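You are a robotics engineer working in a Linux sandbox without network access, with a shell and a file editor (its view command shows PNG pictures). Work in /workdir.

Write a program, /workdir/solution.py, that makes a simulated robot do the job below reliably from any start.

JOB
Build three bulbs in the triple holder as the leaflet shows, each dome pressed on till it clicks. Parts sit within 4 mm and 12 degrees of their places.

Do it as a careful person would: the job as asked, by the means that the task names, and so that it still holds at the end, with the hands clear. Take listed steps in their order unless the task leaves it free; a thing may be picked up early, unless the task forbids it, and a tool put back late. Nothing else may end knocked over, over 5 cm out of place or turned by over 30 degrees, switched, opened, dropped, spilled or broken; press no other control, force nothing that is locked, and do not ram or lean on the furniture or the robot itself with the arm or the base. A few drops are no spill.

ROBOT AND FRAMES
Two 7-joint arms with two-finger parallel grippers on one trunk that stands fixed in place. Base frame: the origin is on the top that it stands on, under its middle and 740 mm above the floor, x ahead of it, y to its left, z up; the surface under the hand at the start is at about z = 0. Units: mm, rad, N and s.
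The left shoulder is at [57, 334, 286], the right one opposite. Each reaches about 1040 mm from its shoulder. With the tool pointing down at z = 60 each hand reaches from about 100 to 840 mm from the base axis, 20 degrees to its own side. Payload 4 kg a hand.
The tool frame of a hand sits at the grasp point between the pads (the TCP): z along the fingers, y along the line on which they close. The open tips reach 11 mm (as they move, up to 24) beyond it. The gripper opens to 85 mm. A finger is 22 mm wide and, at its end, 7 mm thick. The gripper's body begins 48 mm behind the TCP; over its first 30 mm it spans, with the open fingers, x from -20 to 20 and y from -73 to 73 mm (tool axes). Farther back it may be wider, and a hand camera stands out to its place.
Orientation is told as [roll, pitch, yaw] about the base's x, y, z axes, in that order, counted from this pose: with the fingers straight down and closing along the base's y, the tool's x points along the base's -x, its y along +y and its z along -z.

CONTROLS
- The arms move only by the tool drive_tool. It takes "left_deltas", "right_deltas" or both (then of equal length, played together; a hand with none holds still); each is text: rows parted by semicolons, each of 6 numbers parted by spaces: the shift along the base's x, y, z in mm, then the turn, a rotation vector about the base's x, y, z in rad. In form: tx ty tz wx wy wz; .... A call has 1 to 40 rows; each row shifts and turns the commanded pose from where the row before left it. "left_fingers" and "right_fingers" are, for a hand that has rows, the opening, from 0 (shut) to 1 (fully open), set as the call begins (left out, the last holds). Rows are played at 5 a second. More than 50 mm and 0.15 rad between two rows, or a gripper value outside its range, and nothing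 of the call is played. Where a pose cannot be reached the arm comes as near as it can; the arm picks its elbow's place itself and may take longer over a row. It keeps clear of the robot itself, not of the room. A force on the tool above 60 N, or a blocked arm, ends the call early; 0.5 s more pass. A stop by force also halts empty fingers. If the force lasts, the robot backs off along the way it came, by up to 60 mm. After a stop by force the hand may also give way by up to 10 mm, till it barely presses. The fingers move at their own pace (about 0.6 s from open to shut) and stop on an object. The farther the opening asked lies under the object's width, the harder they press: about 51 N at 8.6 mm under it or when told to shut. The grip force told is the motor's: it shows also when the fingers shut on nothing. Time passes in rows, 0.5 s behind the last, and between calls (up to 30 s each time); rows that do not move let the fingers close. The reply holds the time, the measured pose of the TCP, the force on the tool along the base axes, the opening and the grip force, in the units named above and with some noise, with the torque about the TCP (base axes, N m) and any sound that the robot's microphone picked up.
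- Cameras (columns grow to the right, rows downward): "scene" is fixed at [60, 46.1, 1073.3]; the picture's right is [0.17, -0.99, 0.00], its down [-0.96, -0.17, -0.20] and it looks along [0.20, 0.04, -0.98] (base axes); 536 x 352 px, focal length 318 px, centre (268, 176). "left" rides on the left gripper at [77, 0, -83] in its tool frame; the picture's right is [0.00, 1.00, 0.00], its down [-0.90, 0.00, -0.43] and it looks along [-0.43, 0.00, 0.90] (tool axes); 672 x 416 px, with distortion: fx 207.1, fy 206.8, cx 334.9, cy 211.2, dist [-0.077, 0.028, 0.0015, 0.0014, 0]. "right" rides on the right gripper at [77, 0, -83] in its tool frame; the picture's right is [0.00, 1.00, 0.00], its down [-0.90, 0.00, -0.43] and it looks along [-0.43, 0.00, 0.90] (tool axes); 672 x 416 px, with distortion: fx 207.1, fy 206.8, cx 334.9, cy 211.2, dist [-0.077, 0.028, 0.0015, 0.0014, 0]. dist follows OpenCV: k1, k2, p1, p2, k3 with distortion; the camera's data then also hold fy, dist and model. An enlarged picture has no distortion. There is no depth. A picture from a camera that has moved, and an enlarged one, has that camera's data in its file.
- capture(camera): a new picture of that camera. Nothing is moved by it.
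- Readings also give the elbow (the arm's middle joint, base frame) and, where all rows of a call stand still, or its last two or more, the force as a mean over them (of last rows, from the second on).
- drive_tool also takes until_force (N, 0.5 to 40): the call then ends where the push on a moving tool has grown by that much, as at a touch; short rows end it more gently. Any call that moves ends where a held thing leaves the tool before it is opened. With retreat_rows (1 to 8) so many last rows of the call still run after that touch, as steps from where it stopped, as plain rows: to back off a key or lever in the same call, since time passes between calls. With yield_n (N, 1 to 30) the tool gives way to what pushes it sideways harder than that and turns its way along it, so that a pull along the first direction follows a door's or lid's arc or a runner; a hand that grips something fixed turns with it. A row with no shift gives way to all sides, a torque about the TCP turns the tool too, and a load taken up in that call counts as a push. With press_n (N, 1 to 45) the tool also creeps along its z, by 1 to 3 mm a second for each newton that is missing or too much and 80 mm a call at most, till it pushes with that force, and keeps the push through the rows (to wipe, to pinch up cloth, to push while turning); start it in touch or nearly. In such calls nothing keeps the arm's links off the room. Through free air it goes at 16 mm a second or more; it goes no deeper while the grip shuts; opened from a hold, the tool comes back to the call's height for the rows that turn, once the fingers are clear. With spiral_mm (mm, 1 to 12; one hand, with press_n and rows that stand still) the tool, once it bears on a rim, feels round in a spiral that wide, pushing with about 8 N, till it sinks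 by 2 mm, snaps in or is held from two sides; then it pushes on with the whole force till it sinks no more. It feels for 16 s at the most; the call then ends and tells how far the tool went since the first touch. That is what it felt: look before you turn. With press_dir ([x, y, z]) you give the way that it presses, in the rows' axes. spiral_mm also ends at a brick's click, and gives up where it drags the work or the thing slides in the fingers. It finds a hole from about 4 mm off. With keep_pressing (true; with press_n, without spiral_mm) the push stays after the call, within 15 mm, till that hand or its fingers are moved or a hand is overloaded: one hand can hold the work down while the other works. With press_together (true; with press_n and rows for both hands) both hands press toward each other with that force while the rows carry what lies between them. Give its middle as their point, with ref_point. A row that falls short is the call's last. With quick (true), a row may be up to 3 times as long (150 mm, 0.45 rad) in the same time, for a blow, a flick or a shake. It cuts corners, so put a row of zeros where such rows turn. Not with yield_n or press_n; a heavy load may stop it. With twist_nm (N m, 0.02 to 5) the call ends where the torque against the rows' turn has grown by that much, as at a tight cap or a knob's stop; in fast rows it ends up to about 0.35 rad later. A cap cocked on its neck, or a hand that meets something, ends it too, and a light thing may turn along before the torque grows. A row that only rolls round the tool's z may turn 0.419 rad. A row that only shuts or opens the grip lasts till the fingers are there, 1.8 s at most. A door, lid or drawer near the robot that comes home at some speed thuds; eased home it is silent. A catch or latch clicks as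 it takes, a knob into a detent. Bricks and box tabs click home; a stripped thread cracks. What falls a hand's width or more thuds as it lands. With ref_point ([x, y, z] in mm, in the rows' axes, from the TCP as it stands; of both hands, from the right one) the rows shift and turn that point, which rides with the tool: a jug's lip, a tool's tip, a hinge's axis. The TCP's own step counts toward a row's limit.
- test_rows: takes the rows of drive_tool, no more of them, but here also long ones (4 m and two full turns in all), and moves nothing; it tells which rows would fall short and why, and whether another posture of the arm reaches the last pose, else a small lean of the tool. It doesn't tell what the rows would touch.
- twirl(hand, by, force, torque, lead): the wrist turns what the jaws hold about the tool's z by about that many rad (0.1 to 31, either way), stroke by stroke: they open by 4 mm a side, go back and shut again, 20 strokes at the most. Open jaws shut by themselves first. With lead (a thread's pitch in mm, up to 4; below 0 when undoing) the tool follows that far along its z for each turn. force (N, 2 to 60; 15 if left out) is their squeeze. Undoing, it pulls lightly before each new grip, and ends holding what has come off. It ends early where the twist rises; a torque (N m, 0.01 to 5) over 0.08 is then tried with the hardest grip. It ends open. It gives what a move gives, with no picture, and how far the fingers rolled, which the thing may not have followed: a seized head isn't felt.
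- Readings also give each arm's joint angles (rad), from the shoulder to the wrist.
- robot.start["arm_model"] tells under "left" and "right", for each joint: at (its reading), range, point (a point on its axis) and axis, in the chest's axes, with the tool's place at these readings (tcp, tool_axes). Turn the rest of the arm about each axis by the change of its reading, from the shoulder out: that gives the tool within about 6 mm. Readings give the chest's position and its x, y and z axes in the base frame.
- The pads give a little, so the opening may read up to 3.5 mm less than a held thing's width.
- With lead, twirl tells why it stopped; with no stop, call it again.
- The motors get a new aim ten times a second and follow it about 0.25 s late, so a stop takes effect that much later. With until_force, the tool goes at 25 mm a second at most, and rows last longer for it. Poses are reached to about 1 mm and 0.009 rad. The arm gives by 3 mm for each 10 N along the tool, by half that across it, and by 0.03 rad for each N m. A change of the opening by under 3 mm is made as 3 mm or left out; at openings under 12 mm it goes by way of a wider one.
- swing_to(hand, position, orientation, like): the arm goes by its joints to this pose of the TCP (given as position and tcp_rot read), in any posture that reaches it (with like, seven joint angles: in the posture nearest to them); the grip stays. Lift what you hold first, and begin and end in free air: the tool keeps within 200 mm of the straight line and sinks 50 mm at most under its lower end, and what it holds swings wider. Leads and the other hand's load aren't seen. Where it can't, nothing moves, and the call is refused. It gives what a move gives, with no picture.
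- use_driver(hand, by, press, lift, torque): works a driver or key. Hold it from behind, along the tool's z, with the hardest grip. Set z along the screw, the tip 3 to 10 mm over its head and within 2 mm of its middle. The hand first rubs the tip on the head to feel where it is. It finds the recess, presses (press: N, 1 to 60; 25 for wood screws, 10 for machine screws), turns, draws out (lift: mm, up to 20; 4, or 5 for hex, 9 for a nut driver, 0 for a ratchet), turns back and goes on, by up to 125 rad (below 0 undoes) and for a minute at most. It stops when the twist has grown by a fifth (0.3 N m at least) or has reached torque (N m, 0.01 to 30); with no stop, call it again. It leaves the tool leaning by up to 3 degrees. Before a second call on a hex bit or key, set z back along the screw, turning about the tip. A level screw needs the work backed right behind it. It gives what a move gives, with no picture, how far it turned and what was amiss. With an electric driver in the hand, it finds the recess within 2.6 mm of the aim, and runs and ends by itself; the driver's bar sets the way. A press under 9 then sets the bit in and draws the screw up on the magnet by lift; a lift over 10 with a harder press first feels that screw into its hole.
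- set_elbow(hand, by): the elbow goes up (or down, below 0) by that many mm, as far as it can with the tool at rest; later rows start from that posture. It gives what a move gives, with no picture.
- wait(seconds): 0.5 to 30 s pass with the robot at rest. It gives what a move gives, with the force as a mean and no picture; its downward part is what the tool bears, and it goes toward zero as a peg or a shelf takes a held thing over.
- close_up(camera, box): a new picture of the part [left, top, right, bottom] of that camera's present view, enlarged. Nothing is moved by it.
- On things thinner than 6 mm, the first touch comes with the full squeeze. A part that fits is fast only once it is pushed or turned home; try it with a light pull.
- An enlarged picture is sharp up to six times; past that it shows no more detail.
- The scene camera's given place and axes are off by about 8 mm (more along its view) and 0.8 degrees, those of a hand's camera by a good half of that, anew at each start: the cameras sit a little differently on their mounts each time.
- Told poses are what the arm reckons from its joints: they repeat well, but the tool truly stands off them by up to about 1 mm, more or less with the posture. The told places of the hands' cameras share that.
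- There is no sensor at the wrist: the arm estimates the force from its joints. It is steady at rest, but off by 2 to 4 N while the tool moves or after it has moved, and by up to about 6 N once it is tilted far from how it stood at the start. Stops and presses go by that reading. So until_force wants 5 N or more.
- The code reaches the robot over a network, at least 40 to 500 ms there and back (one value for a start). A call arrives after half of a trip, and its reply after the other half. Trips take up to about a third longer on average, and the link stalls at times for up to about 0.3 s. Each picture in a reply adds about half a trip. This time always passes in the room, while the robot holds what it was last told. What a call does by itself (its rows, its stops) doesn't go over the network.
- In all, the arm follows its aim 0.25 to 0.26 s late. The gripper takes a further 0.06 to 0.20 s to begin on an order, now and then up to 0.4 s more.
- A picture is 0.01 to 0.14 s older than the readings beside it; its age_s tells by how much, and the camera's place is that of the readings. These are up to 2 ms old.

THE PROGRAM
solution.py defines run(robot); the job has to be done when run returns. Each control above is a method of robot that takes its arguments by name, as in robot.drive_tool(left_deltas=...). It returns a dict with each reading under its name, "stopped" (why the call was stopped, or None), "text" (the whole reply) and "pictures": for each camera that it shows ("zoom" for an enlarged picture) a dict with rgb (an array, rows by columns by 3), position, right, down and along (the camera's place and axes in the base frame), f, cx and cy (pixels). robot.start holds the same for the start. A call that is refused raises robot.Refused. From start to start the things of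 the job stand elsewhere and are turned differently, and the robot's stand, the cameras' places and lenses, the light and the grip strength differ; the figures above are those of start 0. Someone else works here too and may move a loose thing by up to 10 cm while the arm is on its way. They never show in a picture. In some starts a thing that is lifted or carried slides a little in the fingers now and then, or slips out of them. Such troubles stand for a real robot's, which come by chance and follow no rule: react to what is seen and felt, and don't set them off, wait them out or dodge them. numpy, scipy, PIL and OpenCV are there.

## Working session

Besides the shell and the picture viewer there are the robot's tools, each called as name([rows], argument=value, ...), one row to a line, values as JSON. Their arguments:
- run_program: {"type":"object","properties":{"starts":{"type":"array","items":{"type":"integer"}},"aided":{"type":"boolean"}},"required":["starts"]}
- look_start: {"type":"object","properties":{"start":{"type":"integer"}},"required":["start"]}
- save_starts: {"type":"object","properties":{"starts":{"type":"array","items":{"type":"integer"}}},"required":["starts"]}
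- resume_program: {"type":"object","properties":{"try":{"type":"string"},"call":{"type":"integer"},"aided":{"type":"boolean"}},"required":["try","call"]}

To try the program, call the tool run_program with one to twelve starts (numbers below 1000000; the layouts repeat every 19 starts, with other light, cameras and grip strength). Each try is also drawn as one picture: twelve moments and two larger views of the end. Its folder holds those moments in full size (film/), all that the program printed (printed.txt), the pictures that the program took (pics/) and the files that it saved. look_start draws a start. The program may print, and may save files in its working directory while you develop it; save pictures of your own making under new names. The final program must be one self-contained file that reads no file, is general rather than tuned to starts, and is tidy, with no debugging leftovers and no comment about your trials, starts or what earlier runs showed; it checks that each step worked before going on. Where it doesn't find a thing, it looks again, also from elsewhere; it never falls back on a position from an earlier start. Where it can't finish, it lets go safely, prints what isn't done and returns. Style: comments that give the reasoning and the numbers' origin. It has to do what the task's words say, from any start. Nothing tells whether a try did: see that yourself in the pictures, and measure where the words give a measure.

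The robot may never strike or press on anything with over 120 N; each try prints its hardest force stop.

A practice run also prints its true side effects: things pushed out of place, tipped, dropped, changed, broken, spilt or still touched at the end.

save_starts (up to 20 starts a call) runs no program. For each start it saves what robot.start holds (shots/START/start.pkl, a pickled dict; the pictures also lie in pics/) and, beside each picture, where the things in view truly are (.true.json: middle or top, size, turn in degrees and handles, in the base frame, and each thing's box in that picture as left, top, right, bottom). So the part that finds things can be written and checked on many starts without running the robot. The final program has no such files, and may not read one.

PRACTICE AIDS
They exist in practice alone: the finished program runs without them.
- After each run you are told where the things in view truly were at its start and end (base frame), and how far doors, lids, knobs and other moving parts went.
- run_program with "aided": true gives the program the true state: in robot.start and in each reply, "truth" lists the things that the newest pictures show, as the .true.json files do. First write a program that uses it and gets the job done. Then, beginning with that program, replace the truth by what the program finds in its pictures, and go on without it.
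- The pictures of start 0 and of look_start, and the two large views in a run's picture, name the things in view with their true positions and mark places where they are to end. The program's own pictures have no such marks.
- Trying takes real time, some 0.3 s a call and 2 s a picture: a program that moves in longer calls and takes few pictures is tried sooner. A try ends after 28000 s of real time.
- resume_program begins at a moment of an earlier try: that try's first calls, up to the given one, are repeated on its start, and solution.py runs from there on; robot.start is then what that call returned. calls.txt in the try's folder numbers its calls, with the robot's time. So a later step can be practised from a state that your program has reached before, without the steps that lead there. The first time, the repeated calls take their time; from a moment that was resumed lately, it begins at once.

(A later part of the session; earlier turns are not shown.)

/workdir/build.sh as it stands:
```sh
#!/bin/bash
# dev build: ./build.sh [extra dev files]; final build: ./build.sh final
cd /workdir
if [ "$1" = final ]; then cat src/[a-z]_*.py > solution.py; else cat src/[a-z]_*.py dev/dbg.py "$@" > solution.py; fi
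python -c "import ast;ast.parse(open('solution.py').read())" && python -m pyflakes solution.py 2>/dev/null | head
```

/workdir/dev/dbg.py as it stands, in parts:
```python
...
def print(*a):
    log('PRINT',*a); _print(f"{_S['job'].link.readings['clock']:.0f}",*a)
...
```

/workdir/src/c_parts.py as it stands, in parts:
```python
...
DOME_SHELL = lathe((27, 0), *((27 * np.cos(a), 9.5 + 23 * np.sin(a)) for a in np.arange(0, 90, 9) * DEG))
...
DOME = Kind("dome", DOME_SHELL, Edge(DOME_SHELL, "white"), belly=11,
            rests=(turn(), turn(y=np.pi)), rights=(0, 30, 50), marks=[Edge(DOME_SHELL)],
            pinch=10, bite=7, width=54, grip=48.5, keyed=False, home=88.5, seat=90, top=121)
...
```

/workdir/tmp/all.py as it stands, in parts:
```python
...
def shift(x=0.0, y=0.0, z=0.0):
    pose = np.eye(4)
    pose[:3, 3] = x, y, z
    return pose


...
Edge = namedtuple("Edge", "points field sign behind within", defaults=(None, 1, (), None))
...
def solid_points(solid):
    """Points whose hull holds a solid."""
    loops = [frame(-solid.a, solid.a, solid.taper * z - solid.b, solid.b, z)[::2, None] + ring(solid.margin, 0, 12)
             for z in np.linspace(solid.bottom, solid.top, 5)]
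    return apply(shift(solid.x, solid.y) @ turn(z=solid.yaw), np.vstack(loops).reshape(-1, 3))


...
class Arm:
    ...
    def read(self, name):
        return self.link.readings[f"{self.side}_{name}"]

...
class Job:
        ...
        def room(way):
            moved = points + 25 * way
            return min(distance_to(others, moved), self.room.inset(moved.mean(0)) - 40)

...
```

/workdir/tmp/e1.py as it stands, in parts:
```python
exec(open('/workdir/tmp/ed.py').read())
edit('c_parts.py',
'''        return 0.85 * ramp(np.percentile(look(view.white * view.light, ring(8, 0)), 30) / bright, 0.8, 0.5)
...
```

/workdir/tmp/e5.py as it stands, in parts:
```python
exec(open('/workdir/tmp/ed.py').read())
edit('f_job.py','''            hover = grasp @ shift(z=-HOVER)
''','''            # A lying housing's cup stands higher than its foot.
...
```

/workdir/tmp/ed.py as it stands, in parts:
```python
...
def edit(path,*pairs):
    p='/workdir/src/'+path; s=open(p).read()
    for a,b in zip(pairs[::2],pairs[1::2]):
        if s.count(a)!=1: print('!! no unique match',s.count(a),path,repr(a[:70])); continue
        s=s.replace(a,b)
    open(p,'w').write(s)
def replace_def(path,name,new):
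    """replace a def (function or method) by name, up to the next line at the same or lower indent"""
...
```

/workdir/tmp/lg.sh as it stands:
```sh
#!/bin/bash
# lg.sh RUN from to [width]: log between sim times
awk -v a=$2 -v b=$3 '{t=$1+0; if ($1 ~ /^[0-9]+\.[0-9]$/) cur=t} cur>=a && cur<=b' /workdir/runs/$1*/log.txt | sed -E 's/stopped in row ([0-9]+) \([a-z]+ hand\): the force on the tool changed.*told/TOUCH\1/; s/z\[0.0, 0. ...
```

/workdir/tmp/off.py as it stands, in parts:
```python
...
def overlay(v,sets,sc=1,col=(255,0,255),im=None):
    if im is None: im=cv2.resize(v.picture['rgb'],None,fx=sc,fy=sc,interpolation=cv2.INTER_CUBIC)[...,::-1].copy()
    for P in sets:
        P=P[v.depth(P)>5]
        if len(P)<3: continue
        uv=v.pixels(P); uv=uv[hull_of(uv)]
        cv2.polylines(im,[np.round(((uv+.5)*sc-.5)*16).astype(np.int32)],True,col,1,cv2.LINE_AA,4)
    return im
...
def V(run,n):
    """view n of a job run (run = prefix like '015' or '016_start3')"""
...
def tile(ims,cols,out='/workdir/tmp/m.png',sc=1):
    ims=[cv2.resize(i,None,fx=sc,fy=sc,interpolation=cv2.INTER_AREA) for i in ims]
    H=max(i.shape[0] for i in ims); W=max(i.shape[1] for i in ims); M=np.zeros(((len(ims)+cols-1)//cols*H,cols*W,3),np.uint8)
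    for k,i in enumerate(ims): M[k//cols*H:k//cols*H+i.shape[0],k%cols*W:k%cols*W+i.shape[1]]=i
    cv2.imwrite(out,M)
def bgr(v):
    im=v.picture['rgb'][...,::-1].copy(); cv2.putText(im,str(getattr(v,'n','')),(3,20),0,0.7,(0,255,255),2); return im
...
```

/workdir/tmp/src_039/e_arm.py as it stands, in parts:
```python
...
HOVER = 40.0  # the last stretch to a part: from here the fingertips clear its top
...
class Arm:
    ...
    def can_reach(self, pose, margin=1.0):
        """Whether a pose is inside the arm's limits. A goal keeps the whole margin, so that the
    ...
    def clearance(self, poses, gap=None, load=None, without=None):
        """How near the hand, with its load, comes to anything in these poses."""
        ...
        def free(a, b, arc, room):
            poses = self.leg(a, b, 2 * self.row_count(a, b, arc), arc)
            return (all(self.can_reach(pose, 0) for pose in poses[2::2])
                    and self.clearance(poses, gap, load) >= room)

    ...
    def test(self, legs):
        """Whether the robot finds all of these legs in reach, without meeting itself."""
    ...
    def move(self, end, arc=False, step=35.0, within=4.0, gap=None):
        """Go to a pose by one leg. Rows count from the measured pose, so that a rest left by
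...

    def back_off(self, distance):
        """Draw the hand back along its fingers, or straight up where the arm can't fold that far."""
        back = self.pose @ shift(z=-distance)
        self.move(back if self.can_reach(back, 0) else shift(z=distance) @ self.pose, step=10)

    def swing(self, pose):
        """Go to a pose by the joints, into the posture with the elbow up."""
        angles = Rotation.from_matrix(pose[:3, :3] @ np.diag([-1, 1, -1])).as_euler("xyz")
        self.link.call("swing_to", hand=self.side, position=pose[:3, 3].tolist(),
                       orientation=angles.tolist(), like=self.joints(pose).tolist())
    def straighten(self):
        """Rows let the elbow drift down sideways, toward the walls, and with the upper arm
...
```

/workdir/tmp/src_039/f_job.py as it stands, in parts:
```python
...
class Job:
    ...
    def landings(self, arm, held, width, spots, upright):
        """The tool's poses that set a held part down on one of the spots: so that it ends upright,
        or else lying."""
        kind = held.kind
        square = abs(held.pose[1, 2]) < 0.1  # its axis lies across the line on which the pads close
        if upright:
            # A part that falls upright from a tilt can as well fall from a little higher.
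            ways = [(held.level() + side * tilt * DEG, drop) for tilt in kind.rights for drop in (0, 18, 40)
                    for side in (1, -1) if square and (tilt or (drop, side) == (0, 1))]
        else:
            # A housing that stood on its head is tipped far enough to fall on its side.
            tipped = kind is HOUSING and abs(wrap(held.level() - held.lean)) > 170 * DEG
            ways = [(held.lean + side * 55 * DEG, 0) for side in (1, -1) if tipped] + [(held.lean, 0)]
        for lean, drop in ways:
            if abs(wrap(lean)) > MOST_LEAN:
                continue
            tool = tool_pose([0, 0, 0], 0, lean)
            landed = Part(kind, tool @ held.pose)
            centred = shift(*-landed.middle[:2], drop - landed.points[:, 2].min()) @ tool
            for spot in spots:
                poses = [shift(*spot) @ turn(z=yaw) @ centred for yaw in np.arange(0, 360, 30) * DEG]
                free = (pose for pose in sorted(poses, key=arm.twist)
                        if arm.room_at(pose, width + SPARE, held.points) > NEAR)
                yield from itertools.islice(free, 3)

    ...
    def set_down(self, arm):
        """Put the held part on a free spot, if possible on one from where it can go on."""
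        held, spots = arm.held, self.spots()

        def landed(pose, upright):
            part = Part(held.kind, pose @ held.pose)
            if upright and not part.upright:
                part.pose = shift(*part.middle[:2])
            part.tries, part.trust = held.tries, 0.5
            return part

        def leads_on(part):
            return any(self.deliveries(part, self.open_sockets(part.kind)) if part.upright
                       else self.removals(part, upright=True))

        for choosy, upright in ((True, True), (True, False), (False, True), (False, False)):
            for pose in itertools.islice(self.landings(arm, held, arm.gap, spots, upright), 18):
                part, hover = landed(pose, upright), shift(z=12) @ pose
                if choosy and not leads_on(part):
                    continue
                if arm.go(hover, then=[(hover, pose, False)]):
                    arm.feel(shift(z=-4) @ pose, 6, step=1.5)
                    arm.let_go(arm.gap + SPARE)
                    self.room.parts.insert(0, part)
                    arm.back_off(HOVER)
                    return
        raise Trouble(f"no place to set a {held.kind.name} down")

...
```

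```bash
cd /workdir; tmp/lg.sh 043_start107 1149 1330 190 | head -70
```

```text
 1149.1     . drive l 1  [316.0, 73.2, 131.4] F [-1.4, -0.9, -0.1] g 49.2 q3 -0.192 ez 676   
 1149.1     -> left
 1149.1   V2 left f 538
 1149.1   V3 left f 207
 1149.1   note_parts (V2, V3)
 1149.1     -> None 
                    <dome [375.   28.8  21.2] yaw -180 zz -1.00 s0.76 t1.30 o1> cpu0.4
 1149.1   -> <dome [375.   28.8  21.2] yaw -180 zz -1.00 s0.76 t1.30 o1>
 1149.1 PRINT no way 67.5 -78
 1156.5 . drive l 9  [265.0, 336.1, 270.9] F [0.2, 0.3, 0.8] g 49.2 q3 0.175 ez 697   
 1159.3 . drive l 9  [214.3, 599.0, 411.0] F [0.3, -0.9, 0.5] g 49.2 q3 0.838 ez 706   
 1162.8 . swing l 1  [214.2, 599.0, 410.8] F [0.3, -1.8, 1.7] g 49.2 q3 0.497 ez 707   
 1165.0 . drive r 3 {'fingers': 0.79} [215.0, -598.2, 410.3] F [-0.4, -1.0, -0.9] g 67.2 q3 0.593 ez 707   
 1168.0 . drive r 8  [393.1, -463.1, 330.1] F [-1.7, 0.7, -2.1] g 67.2 q3 0.215 ez 702   
 1172.3 . drive r 9  [451.2, -216.4, 250.1] F [-2.8, 1.2, -2.9] g 67.2 q3 -0.663 ez 703   
 1176.1 . drive r 10  [324.9, 42.7, 170.3] F [-4.4, 2.1, -3.3] g 67.2 q3 -0.539 ez 544   
 1178.0 . set_e r 1 {'by': 27.08} [325.3, 42.7, 170.3] F [-3.9, 1.9, -4.0] g 67.2 q3 -0.18 ez 568   
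 1179.9 . drive r 4  [325.0, 42.5, 47.9] F [-3.7, 2.9, -3.2] g 67.2 q3 -0.131 ez 469   
 1179.9 take <dome [375.   28.8  21.2] yaw -180 zz -1.00 s0.76 t1.30 o1> Pick(right h-15 l68 w53.9)
 1179.9   V4 right f 932
 1183.9   . drive r 8 {'until_force': 12} [360.0, 33.5, 33.4] F [-4.3, 1.9, -2.4] g 67.2 q3 -0.094 ez 461   
 1185.9   . drive r 3 {'fingers': 0.57} [359.9, 33.5, 33.5] F [-4.4, 2.7, -2.3] g 52.4 q3 -0.094 ez 461   
 1187.6   . drive r 3  [360.4, 33.3, 59.2] F [-4.0, 2.2, -3.8] g 52.4 q3 -0.098 ez 484   
 1187.6 test failed right P[450.   100.99  82.75]h-90.0z[0.0, 0.951, -0.309]
 1187.6 test failed right P[450.   100.99  82.75]h-90.0z[0.0, 0.951, -0.309]
 1187.6 test failed right P[450.   100.99  82.75]h-90.0z[0.0, 0.951, -0.309]
 1187.6 test failed right P[450.   100.99  82.75]h-90.0z[0.0, 0.951, -0.309]
 1187.6 test failed right P[133.53  69.51  82.75]h150.0z[0.824, -0.476, -0.309]
 1187.6 test failed right P[133.53  69.51  82.75]h150.0z[0.824, -0.476, -0.309]
 1194.7 . drive r 5  [360.1, 32.9, 209.9] F [-3.5, 2.7, -3.4] g 52.4 q3 -0.129 ez 600   
 1197.5 . drive r 9  [283.9, 60.8, 210.0] F [-4.3, 1.4, -2.8] g 52.4 q3 -0.297 ez 569   
 1200.3 . drive r 9  [207.4, 71.2, 209.9] F [-3.4, 1.5, -3.0] g 50.8 q3 -0.272 ez 543   
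 1203.1 . drive r 9  [133.4, 69.2, 209.4] F [-4.4, 1.6, -2.7] g 50.8 q3 -0.283 ez 515   
 1204.9 . drive r 4  [133.4, 70.1, 95.1] F [-4.0, 2.7, -2.9] g 50.8 q3 -0.227 ez 439   
 1208.0 . drive r 11 {'until_force': 6} [133.7, 69.5, 80.0] F [-3.8, 2.0, -3.3] g 50.8 q3 -0.225 ez 426   
 1208.0 V5 right f 730
 1210.6 . drive r 3 {'fingers': 0.75} [133.6, 69.3, 79.2] F [-4.0, 2.0, -3.5] g 64.0 q3 -0.225 ez 425   
 1210.6 V6 right f 207
 1213.2 . drive r 5  [100.7, 87.8, 91.9] F [-3.7, 1.8, -2.8] g 64.0 q3 -0.337 ez 412   
 1213.2 recover
 1215.0   . drive r 5  [81.2, 99.5, 99.1] F [-4.2, 2.7, -3.0] g 64.0 q3 -0.374 ez 403   REACH
 1216.2   . drive r 2  [81.2, 99.5, 99.2] F [-4.1, 2.7, -3.0] g 64.0 q3 -0.374 ez 403   REACH
 1217.4   . drive r 2  [81.2, 99.5, 99.2] F [-4.2, 2.7, -3.1] g 64.0 q3 -0.374 ez 403   REACH
 1218.6   . drive r 2  [81.2, 99.5, 99.2] F [-4.1, 2.7, -3.1] g 64.0 q3 -0.374 ez 403   REACH
 1218.6   !! the right arm fell 16 mm short
 1218.6 PRINT trouble the right arm fell 16 mm short
 1218.6 recover
 1219.8   . drive r 5  [81.2, 99.5, 99.2] F [-4.1, 2.7, -3.1] g 64.0 q3 -0.374 ez 403   REACH
 1221.0   . drive r 5  [81.2, 99.5, 99.2] F [-4.2, 2.7, -3.1] g 64.0 q3 -0.374 ez 403   REACH
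 1222.2   . drive r 5  [81.3, 99.5, 99.2] F [-4.1, 2.7, -3.1] g 64.0 q3 -0.374 ez 403   REACH
 1223.4   . drive r 5  [81.2, 99.5, 99.2] F [-4.1, 2.7, -3.0] g 64.0 q3 -0.374 ez 403   REACH
 1223.4   !! the right arm fell 40 mm short
 1223.4 PRINT Stopped the right arm fell 40 mm short
 1224.7 . drive r 5  [81.3, 99.5, 99.2] F [-4.2, 2.7, -3.0] g 64.0 q3 -0.374 ez 403   REACH
 1225.8 . drive r 5  [81.2, 99.5, 99.2] F [-4.1, 2.8, -3.0] g 64.0 q3 -0.374 ez 403   REACH
 1226.9 . drive r 5  [81.2, 99.5, 99.2] F [-4.1, 2.8, -3.1] g 64.0 q3 -0.374 ez 403   REACH
 1228.0 . drive r 5  [81.2, 99.5, 99.2] F [-4.1, 2.7, -3.0] g 64.0 q3 -0.374 ez 403   REACH
 1228.0 PRINT The right hand could not be cleared away: the right arm fell 40 mm short.
 1228.0 PRINT filled [4, 4, 3]
```

View /workdir/runs/043_start107/film.png

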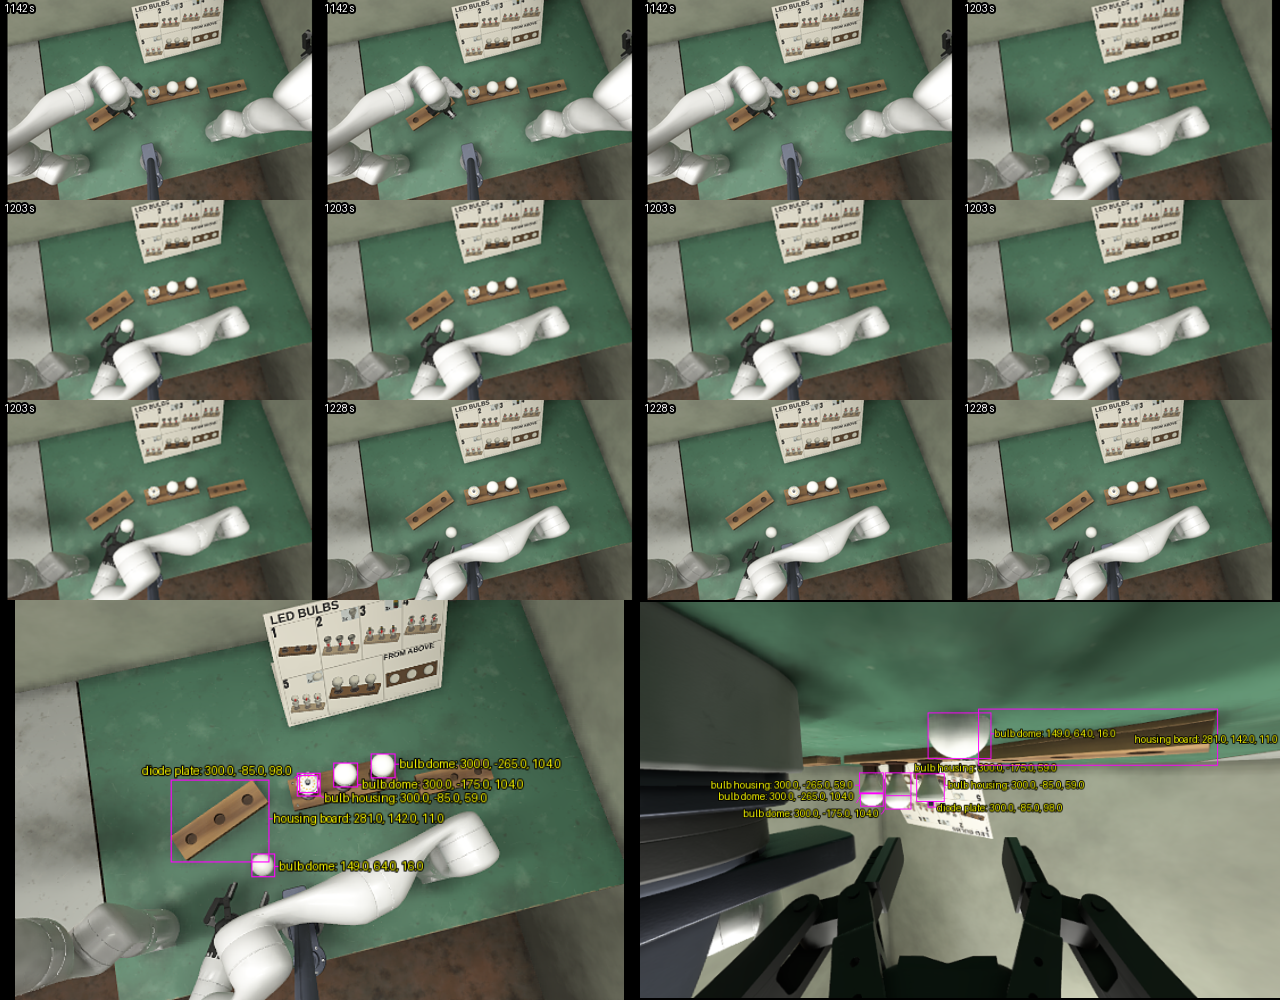

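```bash
cd /workdir && ls runs/043_start107 | head -30; cat > tmp/t49.py <<'EOF'
exec(open('/workdir/tmp/off.py').read())
ims=[]
for run,n in (('043_start107',3),('043_start107',4),('040_start107',116),('040_start107',117)):
    v=V(run,n); im=bgr(v); overlay(v,[solid_points(b) for b in v.room.boards],im=im); ims.append(im); print(v.d['readings']['clock'],v.room.boards)
tile(ims,2)
EOF
python tmp/t49.py
```

```text
calls.txt
film
film.png
log.txt
pics
printed.txt
solution.py
v000.pkl
v001.pkl
v002.pkl
v003.pkl
v004.pkl
v005.pkl
v006.pkl
1149.1 [Solid(x=np.float64(300.0), y=np.float64(-176.0), yaw=np.float64(1.5533430342749532), a=134.65, b=39.7, margin=2, top=18.0, bottom=0.0, taper=0.0), Solid(x=np.float64(276.0), y=np.float64(140.0), yaw=np.float64(1.9373154697137058), a=120.0, b=35.0, margin=2, top=22.0, bottom=0.0, taper=0.0), Solid(x=np.float64(252.0), y=np.float64(-452.0), yaw=np.float64(1.53588974175501), a=95.0, b=28.0, margin=2, top=18.0, bottom=0.0, taper=0.0)]
1179.9 [Solid(x=np.float64(300.0), y=np.float64(-176.0), yaw=np.float64(1.5533430342749532), a=134.65, b=39.7, margin=2, top=18.0, bottom=0.0, taper=0.0), Solid(x=np.float64(276.0), y=np.float64(140.0), yaw=np.float64(1.9373154697137058), a=120.0, b=35.0, margin=2, top=22.0, bottom=0.0, taper=0.0), Solid(x=np.float64(252.0), y=np.float64(-452.0), yaw=np.float64(1.53588974175501), a=95.0, b=28.0, margin=2, top=18.0, bottom=0.0, taper=0.0)]
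1221.9 [Solid(x=np.float64(300.0), y=np.float64(-176.0), yaw=np.float64(1.5533430342749532), a=134.65, b=39.7, margin=2, top=18.0, bottom=0.0, taper=0.0), Solid(x=np.float64(276.0), y=np.float64(140.0), yaw=np.float64(1.9373154697137058), a=120.0, b=35.0, margin=2, top=22.0, bottom=0.0, taper=0.0), Solid(x=np.float64(252.0), y=np.float64(-452.0), yaw=np.float64(1.53588974175501), a=95.0, b=28.0, margin=2, top=18.0, bottom=0.0, taper=0.0)]
1221.9 [Solid(x=np.float64(300.0), y=np.float64(-176.0), yaw=np.float64(1.5533430342749532), a=134.65, b=39.7, margin=2, top=18.0, bottom=0.0, taper=0.0), Solid(x=np.float64(276.0), y=np.float64(140.0), yaw=np.float64(1.9373154697137058), a=120.0, b=35.0, margin=2, top=22.0, bottom=0.0, taper=0.0), Solid(x=np.float64(252.0), y=np.float64(-452.0), yaw=np.float64(1.53588974175501), a=95.0, b=28.0, margin=2, top=18.0, bottom=0.0, taper=0.0)]
```

View /workdir/tmp/m.png

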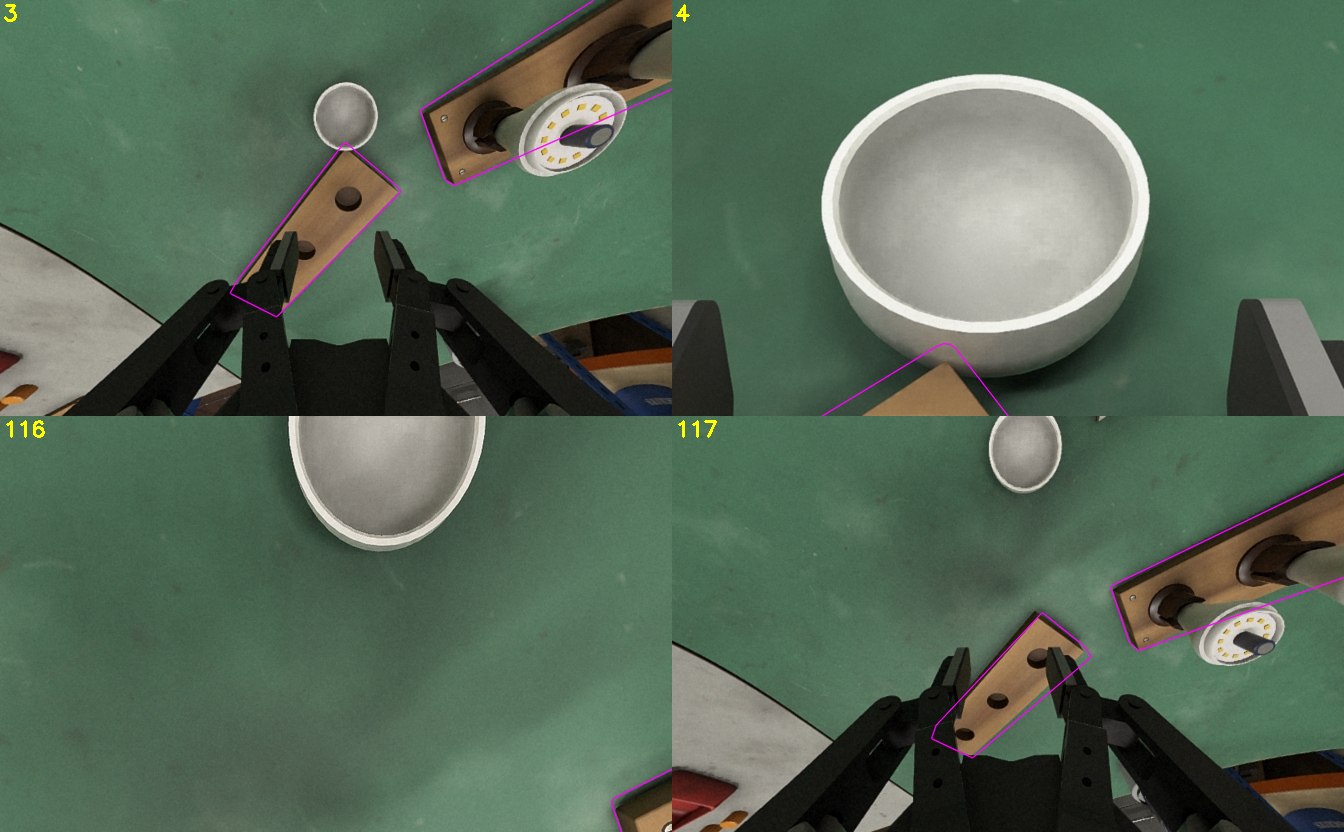

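```bash
cd /workdir && cat > tmp/e2.py <<'EOF'
exec(open('/workdir/tmp/ed.py').read())
replace_def('e_arm.py','back_off','''
    def back_off(self, distance):
        """Draw the hand back along its fingers, or straight up where they lean and that way is barred."""
        here = self.pose
        back = here @ shift(z=-distance)
        along = here[2, 2] < -0.99 or (self.can_reach(back, 0) and self.clearance([back]) > 0
                                       and self.test([(here, back, False)]))
        self.move(back if along else shift(z=distance) @ here, step=10)
''')
edit('f_job.py','''            arm.back_off(HOVER)
        arm.straighten()
''','''            # If the hand can't do that, a route from here may still be free.
            with suppress(Trouble):
                arm.back_off(HOVER)
        arm.straighten()
''',
'for drop in (0, 18, 40)','for drop in (0, 18, 40, 58)',
'''            # A part that falls upright from a tilt can as well fall from a little higher.
''','''            # A part that falls upright from a tilt can as well fall from a little higher, which
            # leaves room for the camera under the hand.
''')
edit('c_parts.py','rights=(0, 30, 50), marks=[Edge(DOME_SHELL)]','rights=(0, 41), marks=[Edge(DOME_SHELL)]')
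EOF
python tmp/e2.py; python tmp/mkres.py 040_start107 113 4 4 3; grep -n "<dome.*zz -1" runs/040_start112/log.txt | head -3; grep -n "inspect <dome" -A8 runs/040_start112/log.txt | grep -E "V[0-9]+ |inspect" | head -20; grep -E "finish|filled" runs/040_start112/log.txt | tail -8
```

```text
clock 1144.4 ['642 1144.4 s drive_tool', '643 1144.9 s close_up']
1471:                    <dome [330.5  17.3  21.2] yaw 180 zz -1.00 s0.74 t1.30 o1>
1474: 1126.1   -> <dome [330.5  17.3  21.2] yaw 180 zz -1.00 s0.74 t1.30 o1>  cpu1.1
1475: 1126.1 fetch <dome [330.5  17.3  21.2] yaw 180 zz -1.00 s0.74 t1.30 o1> 2
1393: 1077.5 inspect <dome [345.   15.8  11. ] yaw -0 zz 1.00 s0.90 t1.47 o1>
1397- 1080.1   V118 left f 541
1398- 1080.1   V119 left f 207
1459: 1114.2 inspect <dome [331.1  14.1  11. ] yaw 0 zz 1.00 s0.37 t0.32 o1>
1466- 1126.1   V124 left f 545
1467- 1126.1   V125 left f 207
1492: 1155.8 inspect <dome [330.  90.  11.] yaw 0 zz 1.00 s1.00 t0.50 o1>
1498- 1162.2   V127 left f 542
1499- 1162.2   V128 left f 207
1524: 1190.5 inspect <dome [127.3 -84.2  11. ] yaw 0 zz 1.00 s0.73 t0.58 o1>
1531- 1202.3   V130 right f 545
1532- 1202.3   V131 right f 207
1589: 1246.1 inspect <dome [108.7  -5.2  11. ] yaw -0 zz 1.00 s0.82 t1.23 o1>
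1594- 1252.0   V135 right f 538
1595- 1252.0   V136 right f 207
1657: 1312.7 inspect <dome [330.  90.  11.] yaw 0 zz 1.00 s1.00 t0.50 o1>
1661- 1315.3   V140 left f 534
1662- 1315.3   V141 left f 207
1688: 1350.2 inspect <dome [330.  90.  11.] yaw 0 zz 1.00 s1.00 t0.50 o1>
1693- 1354.9   V143 left f 537
  810.8 finish 1
  888.1 finish 2
  955.1 finish 2
  985.5 finish 2
 1075.4 finish 0
 1110.0 finish 2
 1229.1 finish 0
 1294.6 finish 1
```

resume_program(try="040_start107", call=642, aided=true)

```text
start 107: the program ran to its end; ended at 1350 s after 130 calls; force stops 0; side effects: none; picture: runs/044_start107/film.png
truly, at the start (base frame, mm): bulb housing middle [175.0, -48.0, 35.0], turned -160.0 degrees; lamp driver middle [219.0, -286.0, 19.0], turned 141.0 degrees; diode plate middle [430.0, -377.0, 8.0], turned -2.0 degrees; bulb housing middle [311.0, 193.0, 35.0], turned 71.0 degrees; lamp driver middle [367.0, -404.0, 19.0], turned -23.0 degrees; diode plate middle [96.0, -167.0, 8.0], turned 38.0 degrees; bulb housing middle [404.0, -228.0, 35.0], turned 6.0 degrees; lamp driver middle [454.0, -470.0, 19.0], turned 142.0 degrees; diode plate middle [331.0, -546.0, 8.0], turned 124.0 degrees; bulb dome middle [400.0, -125.0, 16.0], turned 4.0 degrees; bulb dome middle [509.0, 61.0, 16.0], turned 96.0 degrees; bulb dome middle [515.0, 216.0, 16.0], turned 55.0 degrees; leaflet middle [587.0, -282.0, 133.0], turned -88.0 degrees; driver board block middle [250.0, -450.0, 9.0], turned -90.0 degrees; housing board middle [275.0, 140.0, 11.0], turned -69.0 degrees
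truly, at the end (base frame, mm): bulb housing middle [300.0, -175.0, 59.0], turned 91.0 degrees; bulb housing middle [300.0, -85.0, 59.0], turned 90.0 degrees; diode plate middle [300.0, -85.0, 98.0], turned 38.0 degrees; bulb housing middle [300.0, -265.0, 59.0], turned 90.0 degrees; bulb dome middle [300.0, -265.0, 104.0], turned -25.0 degrees; bulb dome middle [300.0, -175.0, 104.0], turned 66.0 degrees; bulb dome middle [300.0, -85.0, 104.0], turned 85.0 degrees; driver board block middle [250.0, -450.0, 9.0], turned -90.0 degrees
1213 Trying again: the right arm fell 86 mm short.
1274 Trying again: a dome is not where it was.
1349 filled [4, 4, 4]
```

```bash
cd /workdir && tmp/lg.sh 044_start107 1180 1290 170 | head -60;  python tmp/mkres.py 040_start112 124 3 3 3
```

```text
 1180.3   . drive r 4  [325.4, 42.2, 48.0] F [-3.5, 2.8, -4.4] g 67.2 q3 -0.129 ez 470   
 1180.3   take <dome [375.   28.8  21.2] yaw -180 zz -1.00 s0.76 t1.30 o1> Pick(right h-15 l68 w53.9)
 1180.3     V4 right f 932
 1183.6     . drive r 8 {'until_force': 12} [360.3, 32.3, 33.6] F [-5.2, 2.9, -2.8] g 67.2 q3 -0.089 ez 461   
 1185.6     . drive r 3 {'fingers': 0.57} [360.1, 32.7, 33.9] F [-5.4, 2.8, -3.5] g 52.0 q3 -0.089 ez 461   
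 1187.2     . drive r 3  [360.4, 32.1, 59.1] F [-3.6, 1.8, -2.7] g 52.0 q3 -0.093 ez 484   
 1187.2   -> (right, None)  cpu3.1
 1187.2 set_down right
 1187.2   test failed right P[420.02 100.06  84.51]h-90.0z[0.0, 0.948, -0.317]
 1187.2   test failed right P[420.02 100.06  84.51]h-90.0z[0.0, 0.948, -0.317]
 1187.2   test failed right P[420.02 100.06  84.51]h-90.0z[0.0, 0.948, -0.317]
 1187.2   test failed right P[420.02 100.06  84.51]h-90.0z[0.0, 0.948, -0.317]
 1187.2   test failed right P[420.02 -49.94  84.51]h-90.0z[0.0, 0.948, -0.317]
 1194.3   . drive r 6  [360.1, 32.1, 260.2] F [-5.0, 2.6, -3.0] g 52.0 q3 -0.148 ez 626   
 1200.2   . drive r 11  [422.5, -122.0, 214.6] F [-2.7, 0.5, -3.6] g 52.0 q3 1.496 ez 688   
 1203.9   . drive r 11  [420.5, -266.7, 172.2] F [-2.3, -0.9, 0.7] g 52.0 q3 0.93 ez 495   REACH
 1205.0   . drive r 1  [419.2, -267.1, 172.2] F [-2.2, -0.1, -0.1] g 52.0 q3 0.93 ez 495   REACH
 1206.2   . drive r 1  [419.2, -268.2, 170.8] F [-2.2, -0.7, -0.1] g 52.0 q3 0.923 ez 493   REACH
 1207.3   . drive r 1  [417.6, -268.5, 170.0] F [-2.6, -0.6, -0.1] g 52.0 q3 0.922 ez 492   REACH
 1209.5   . drive r 7  [416.9, -154.8, 131.9] F [-2.6, -1.4, -0.9] g 52.0 q3 0.911 ez 454   REACH
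 1210.6   . drive r 4  [416.4, -145.2, 128.9] F [-2.8, -1.2, -0.7] g 52.0 q3 0.909 ez 451   REACH
 1211.8   . drive r 3  [416.5, -135.7, 126.5] F [-1.9, -1.7, -0.8] g 52.0 q3 0.89 ez 450   REACH
 1212.9   . drive r 3  [415.5, -130.8, 125.2] F [-2.5, -1.0, -0.1] g 52.0 q3 0.899 ez 447   REACH
 1212.9   !! the right arm fell 86 mm short
 1212.9 PRINT Trying again: the right arm fell 86 mm short.
 1212.9 recover
 1215.1   . drive r 4  [415.2, -169.2, 138.0] F [-3.1, -0.5, -0.7] g 52.0 q3 0.822 ez 478   
 1216.4   . set_e r 1 {'by': 69.47} [415.2, -168.7, 137.8] F [-3.1, -0.3, -0.8] g 52.0 q3 0.822 ez 478   REACH
 1216.4   set_down right
 1216.4     test failed right P[420.02 100.06  84.51]h-90.0z[0.0, 0.948, -0.317]
 1216.4     test failed right P[420.02 100.06  84.51]h-90.0z[0.0, 0.948, -0.317]
 1216.4     test failed right P[420.02 100.06  84.51]h-90.0z[0.0, 0.948, -0.317]
 1216.4     test failed right P[420.02 100.06  84.51]h-90.0z[0.0, 0.948, -0.317]
 1216.4     test failed right P[420.02 -49.94  84.51]h-90.0z[0.0, 0.948, -0.317]
 1216.4     test failed right P[420.02 -49.94  84.51]h-90.0z[0.0, 0.948, -0.317]
 1216.4     test failed right P[420.02 -49.94  84.51]h-90.0z[0.0, 0.948, -0.317]
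 1216.4     test failed right P[420.02 -49.94  84.51]h-90.0z[0.0, 0.948, -0.317]
 1216.4     test failed right P[462.72 159.95  84.51]h150.0z[0.821, -0.474, -0.317]
 1216.4     test failed right P[462.72 159.95  84.51]h150.0z[0.821, -0.474, -0.317]
 1216.4     test failed right P[462.72 159.95  84.51]h150.0z[0.821, -0.474, -0.317]
 1216.4     test failed right P[462.72 159.95  84.51]h150.0z[0.821, -0.474, -0.317]
 1216.4     test failed right P[390.02 190.06  84.51]h-90.0z[0.0, 0.948, -0.317]
 1216.4     test failed right P[390.02 190.06  84.51]h-90.0z[0.0, 0.948, -0.317]
 1216.4     test failed right P[390.02 190.06  84.51]h-90.0z[0.0, 0.948, -0.317]
 1216.4     test failed right P[390.02 190.06  84.51]h-90.0z[0.0, 0.948, -0.317]
 1216.4     test failed right P[552.72  39.95  84.51]h150.0z[0.821, -0.474, -0.317]
 1230.5     . drive r 11  [449.2, -118.3, 131.4] F [-3.0, 0.4, -1.1] g 52.0 q3 0.867 ez 604   
 1232.7     . set_e r 1 {'by': 38.7} [448.9, -118.6, 131.4] F [-2.3, 0.7, -1.5] g 52.0 q3 0.374 ez 638   
 1236.0     . drive r 11  [477.3, -62.5, 124.9] F [-3.0, 0.5, -2.8] g 52.0 q3 0.66 ez 649   
 1239.2     . drive r 11  [497.6, -2.4, 117.6] F [-3.2, 2.5, -3.3] g 52.0 q3 0.651 ez 575   
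 1241.2     . set_e r 1 {'by': 27.08} [498.0, -2.4, 117.9] F [-5.0, 2.2, -3.3] g 52.0 q3 0.276 ez 599   
 1244.4     . drive r 11  [513.2, 62.5, 111.7] F [-3.5, 2.3, -3.2] g 52.0 q3 0.147 ez 458   
 1246.0     . drive r 2  [553.1, 39.3, 96.0] F [-4.4, 2.2, -4.2] g 52.0 q3 0.175 ez 450   
 1249.1     . drive r 11 {'until_force': 6} [553.2, 40.7, 80.7] F [-3.1, 2.1, -3.4] g 52.0 q3 0.175 ez 437   
 1250.9     . drive r 3 {'fingers': 0.76} [553.2, 40.7, 80.7] F [-2.7, 2.7, -2.8] g 65.6 q3 0.173 ez 436   
 1253.3     . drive r 5  [520.4, 60.3, 94.0] F [-3.1, 3.0, -4.0] g 65.6 q3 0.15 ez 444   
 1253.3   face [415.5, -130.8, 0.0] 300 (right, left)
 1256.6     . drive r 9  [448.1, -69.1, 154.5] F [-1.5, 1.4, -3.2] g 65.6 q3 0.044 ez 646   
 1259.4     . drive r 9  [376.9, -197.4, 217.8] F [-2.1, 0.5, 0.2] g 65.6 q3 -0.007 ez 699   
 1259.4     -> right
clock 1126.1 ['749 1126.1 s drive_tool', '750 1126.3 s close_up', '751 1126.5 s capture']
```

```bash
cd /workdir && for r in runs/03[34]_start* runs/040_start*; do echo "$(basename $r) reach=$(grep -c REACH $r/log.txt) failed=$(grep -c 'test failed' $r/log.txt) leanpicks=$(grep -E 'take <' $r/log.txt | grep -vc ' l-\?0 ') minez=$(grep -oE 'ez [0-9]+' $r/log.txt | awk '{print $2}' | sort -n | head -1)"; done
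```

```text
033_start28 reach=0 failed=0 leanpicks=0 minez=475
033_start42 reach=0 failed=0 leanpicks=1 minez=475
033_start44 reach=0 failed=0 leanpicks=0 minez=532
033_start45 reach=0 failed=0 leanpicks=0 minez=498
033_start47 reach=0 failed=0 leanpicks=0 minez=481
033_start48 reach=0 failed=0 leanpicks=3 minez=495
033_start49 reach=0 failed=0 leanpicks=1 minez=479
033_start50 reach=0 failed=0 leanpicks=0 minez=508
034_start51 reach=0 failed=0 leanpicks=2 minez=484
034_start52 reach=0 failed=0 leanpicks=1 minez=442
034_start54 reach=0 failed=0 leanpicks=2 minez=451
034_start56 reach=0 failed=0 leanpicks=2 minez=459
034_start57 reach=0 failed=0 leanpicks=2 minez=470
034_start58 reach=0 failed=0 leanpicks=1 minez=463
034_start59 reach=0 failed=0 leanpicks=1 minez=447
034_start60 reach=0 failed=0 leanpicks=0 minez=450
034_start62 reach=0 failed=0 leanpicks=2 minez=387
034_start65 reach=0 failed=0 leanpicks=3 minez=421
034_start72 reach=0 failed=0 leanpicks=4 minez=452
034_start74 reach=0 failed=0 leanpicks=3 minez=428
040_start107 reach=0 failed=0 leanpicks=16 minez=251
040_start108 reach=0 failed=0 leanpicks=3 minez=404
040_start109 reach=0 failed=0 leanpicks=3 minez=446
040_start110 reach=0 failed=0 leanpicks=0 minez=472
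040_start111 reach=0 failed=0 leanpicks=14 minez=203
040_start112 reach=0 failed=0 leanpicks=23 minez=199
040_start113 reach=0 failed=0 leanpicks=3 minez=452
040_start114 reach=0 failed=0 leanpicks=1 minez=259
```

resume_program(try="040_start112", call=749, aided=true)

```text
start 112: the program ran to its end; ended at 1325 s after 147 calls; force stops 0; side effects: none; picture: runs/045_start112/film.png
truly, at the start (base frame, mm): bulb housing middle [36.0, 201.0, 35.0], turned 115.0 degrees; lamp driver middle [322.0, -222.0, 19.0], turned -77.0 degrees; diode plate middle [19.0, -221.0, 8.0], turned -104.0 degrees; bulb housing middle [370.0, 158.0, 35.0], turned 13.0 degrees; lamp driver middle [344.0, -172.0, 19.0], turned -153.0 degrees; diode plate middle [391.0, -459.0, 8.0], turned 9.0 degrees; bulb housing middle [170.0, -198.0, 35.0], turned -65.0 degrees; lamp driver middle [297.0, -402.0, 19.0], turned 166.0 degrees; bulb dome middle [111.0, -5.0, 16.0], turned 178.0 degrees; bulb dome middle [130.0, -84.0, 16.0], turned -91.0 degrees; bulb dome middle [346.0, 17.0, 16.0], turned -126.0 degrees; leaflet middle [505.0, -174.0, 133.0], turned -90.0 degrees; housing board middle [210.0, 170.0, 11.0], turned -90.0 degrees
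truly, at the end (base frame, mm): bulb housing middle [250.0, -35.0, 59.0], turned 91.0 degrees; bulb housing middle [250.0, -125.0, 59.0], turned -89.0 degrees; bulb housing middle [250.0, -215.0, 59.0], turned -90.0 degrees; diode plate middle [250.0, -35.0, 98.0], turned -118.0 degrees; bulb dome middle [250.0, -35.0, 104.0], turned 118.0 degrees; bulb dome middle [250.0, -215.0, 104.0], turned -61.0 degrees; bulb dome middle [250.0, -125.0, 104.0], turned -178.0 degrees; driver board block middle [200.0, -400.0, 9.0], turned -90.0 degrees
1126 Trying again: a dome is not where it was.
1325 filled [4, 4, 4]
```

```bash
cd /workdir; python tmp/mkres.py 040_start110 42 0 0 1 dev/sc_h.py; cat dev/sc_h.py
```

```text
clock 385.6 ['214 385.6 s drive_tool', '215 385.8 s close_up', '216 386.2 s test_rows']
def _scenario(job):
    global KINDS
    job.remainder=lambda:''
    d=job.deliver
    def deliver(kind):
        if kind is not HOUSING: raise SystemError
        d(kind)
    job.deliver=deliver
    try: job.build()
    except SystemError: pass
```

resume_program(try="040_start110", call=214, aided=true)

```text
start 110: the program ran to its end; ended at 776 s after 212 calls; force stops 0; side effects: none; picture: runs/046_start110/film.png
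truly, at the start (base frame, mm): bulb housing middle [135.0, -18.0, 35.0], turned -171.0 degrees; lamp driver middle [147.0, -269.0, 19.0], turned -168.0 degrees; diode plate middle [142.0, -205.0, 8.0], turned 121.0 degrees; bulb housing middle [142.0, -120.0, 35.0], turned 139.0 degrees; lamp driver middle [61.0, -256.0, 19.0], turned 34.0 degrees; diode plate middle [344.0, -424.0, 8.0], turned -149.0 degrees; bulb housing middle [189.0, 74.0, 35.0], turned -55.0 degrees; diode plate middle [376.0, -272.0, 8.0], turned 85.0 degrees; bulb dome middle [371.0, -189.0, 16.0], turned -91.0 degrees; bulb dome middle [435.0, 201.0, 16.0], turned 161.0 degrees; bulb dome middle [358.0, 68.0, 16.0], turned -166.0 degrees; leaflet middle [542.0, -157.0, 133.0], turned -86.0 degrees; driver board block middle [200.0, -450.0, 9.0], turned -90.0 degrees
truly, at the end (base frame, mm): bulb housing middle [250.0, -85.0, 59.0], turned -90.0 degrees; lamp driver middle [147.0, -269.0, 19.0], turned -168.0 degrees; diode plate middle [146.0, -215.0, 8.0], turned 122.0 degrees; bulb housing middle [250.0, -265.0, 59.0], turned 90.0 degrees; lamp driver middle [61.0, -256.0, 19.0], turned 34.0 degrees; diode plate middle [344.0, -424.0, 8.0], turned -149.0 degrees; bulb housing middle [250.0, -175.0, 59.0], turned 90.0 degrees; lamp driver middle [122.0, -441.0, 19.0], turned 7.0 degrees; diode plate middle [376.0, -272.0, 8.0], turned 85.0 degrees; bulb dome middle [371.0, -189.0, 16.0], turned -91.0 degrees; bulb dome middle [435.0, 201.0, 16.0], turned 161.0 degrees; bulb dome middle [358.0, 68.0, 16.0], turned -166.0 degrees; driver board block middle [200.0, -450.0, 9.0], turned -90.0 degrees
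609 Trying again: a housing is not where it was.
776 filled [1, 1, 1]
```

```bash
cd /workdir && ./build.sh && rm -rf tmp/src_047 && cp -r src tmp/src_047
```

```text
(no output)
```

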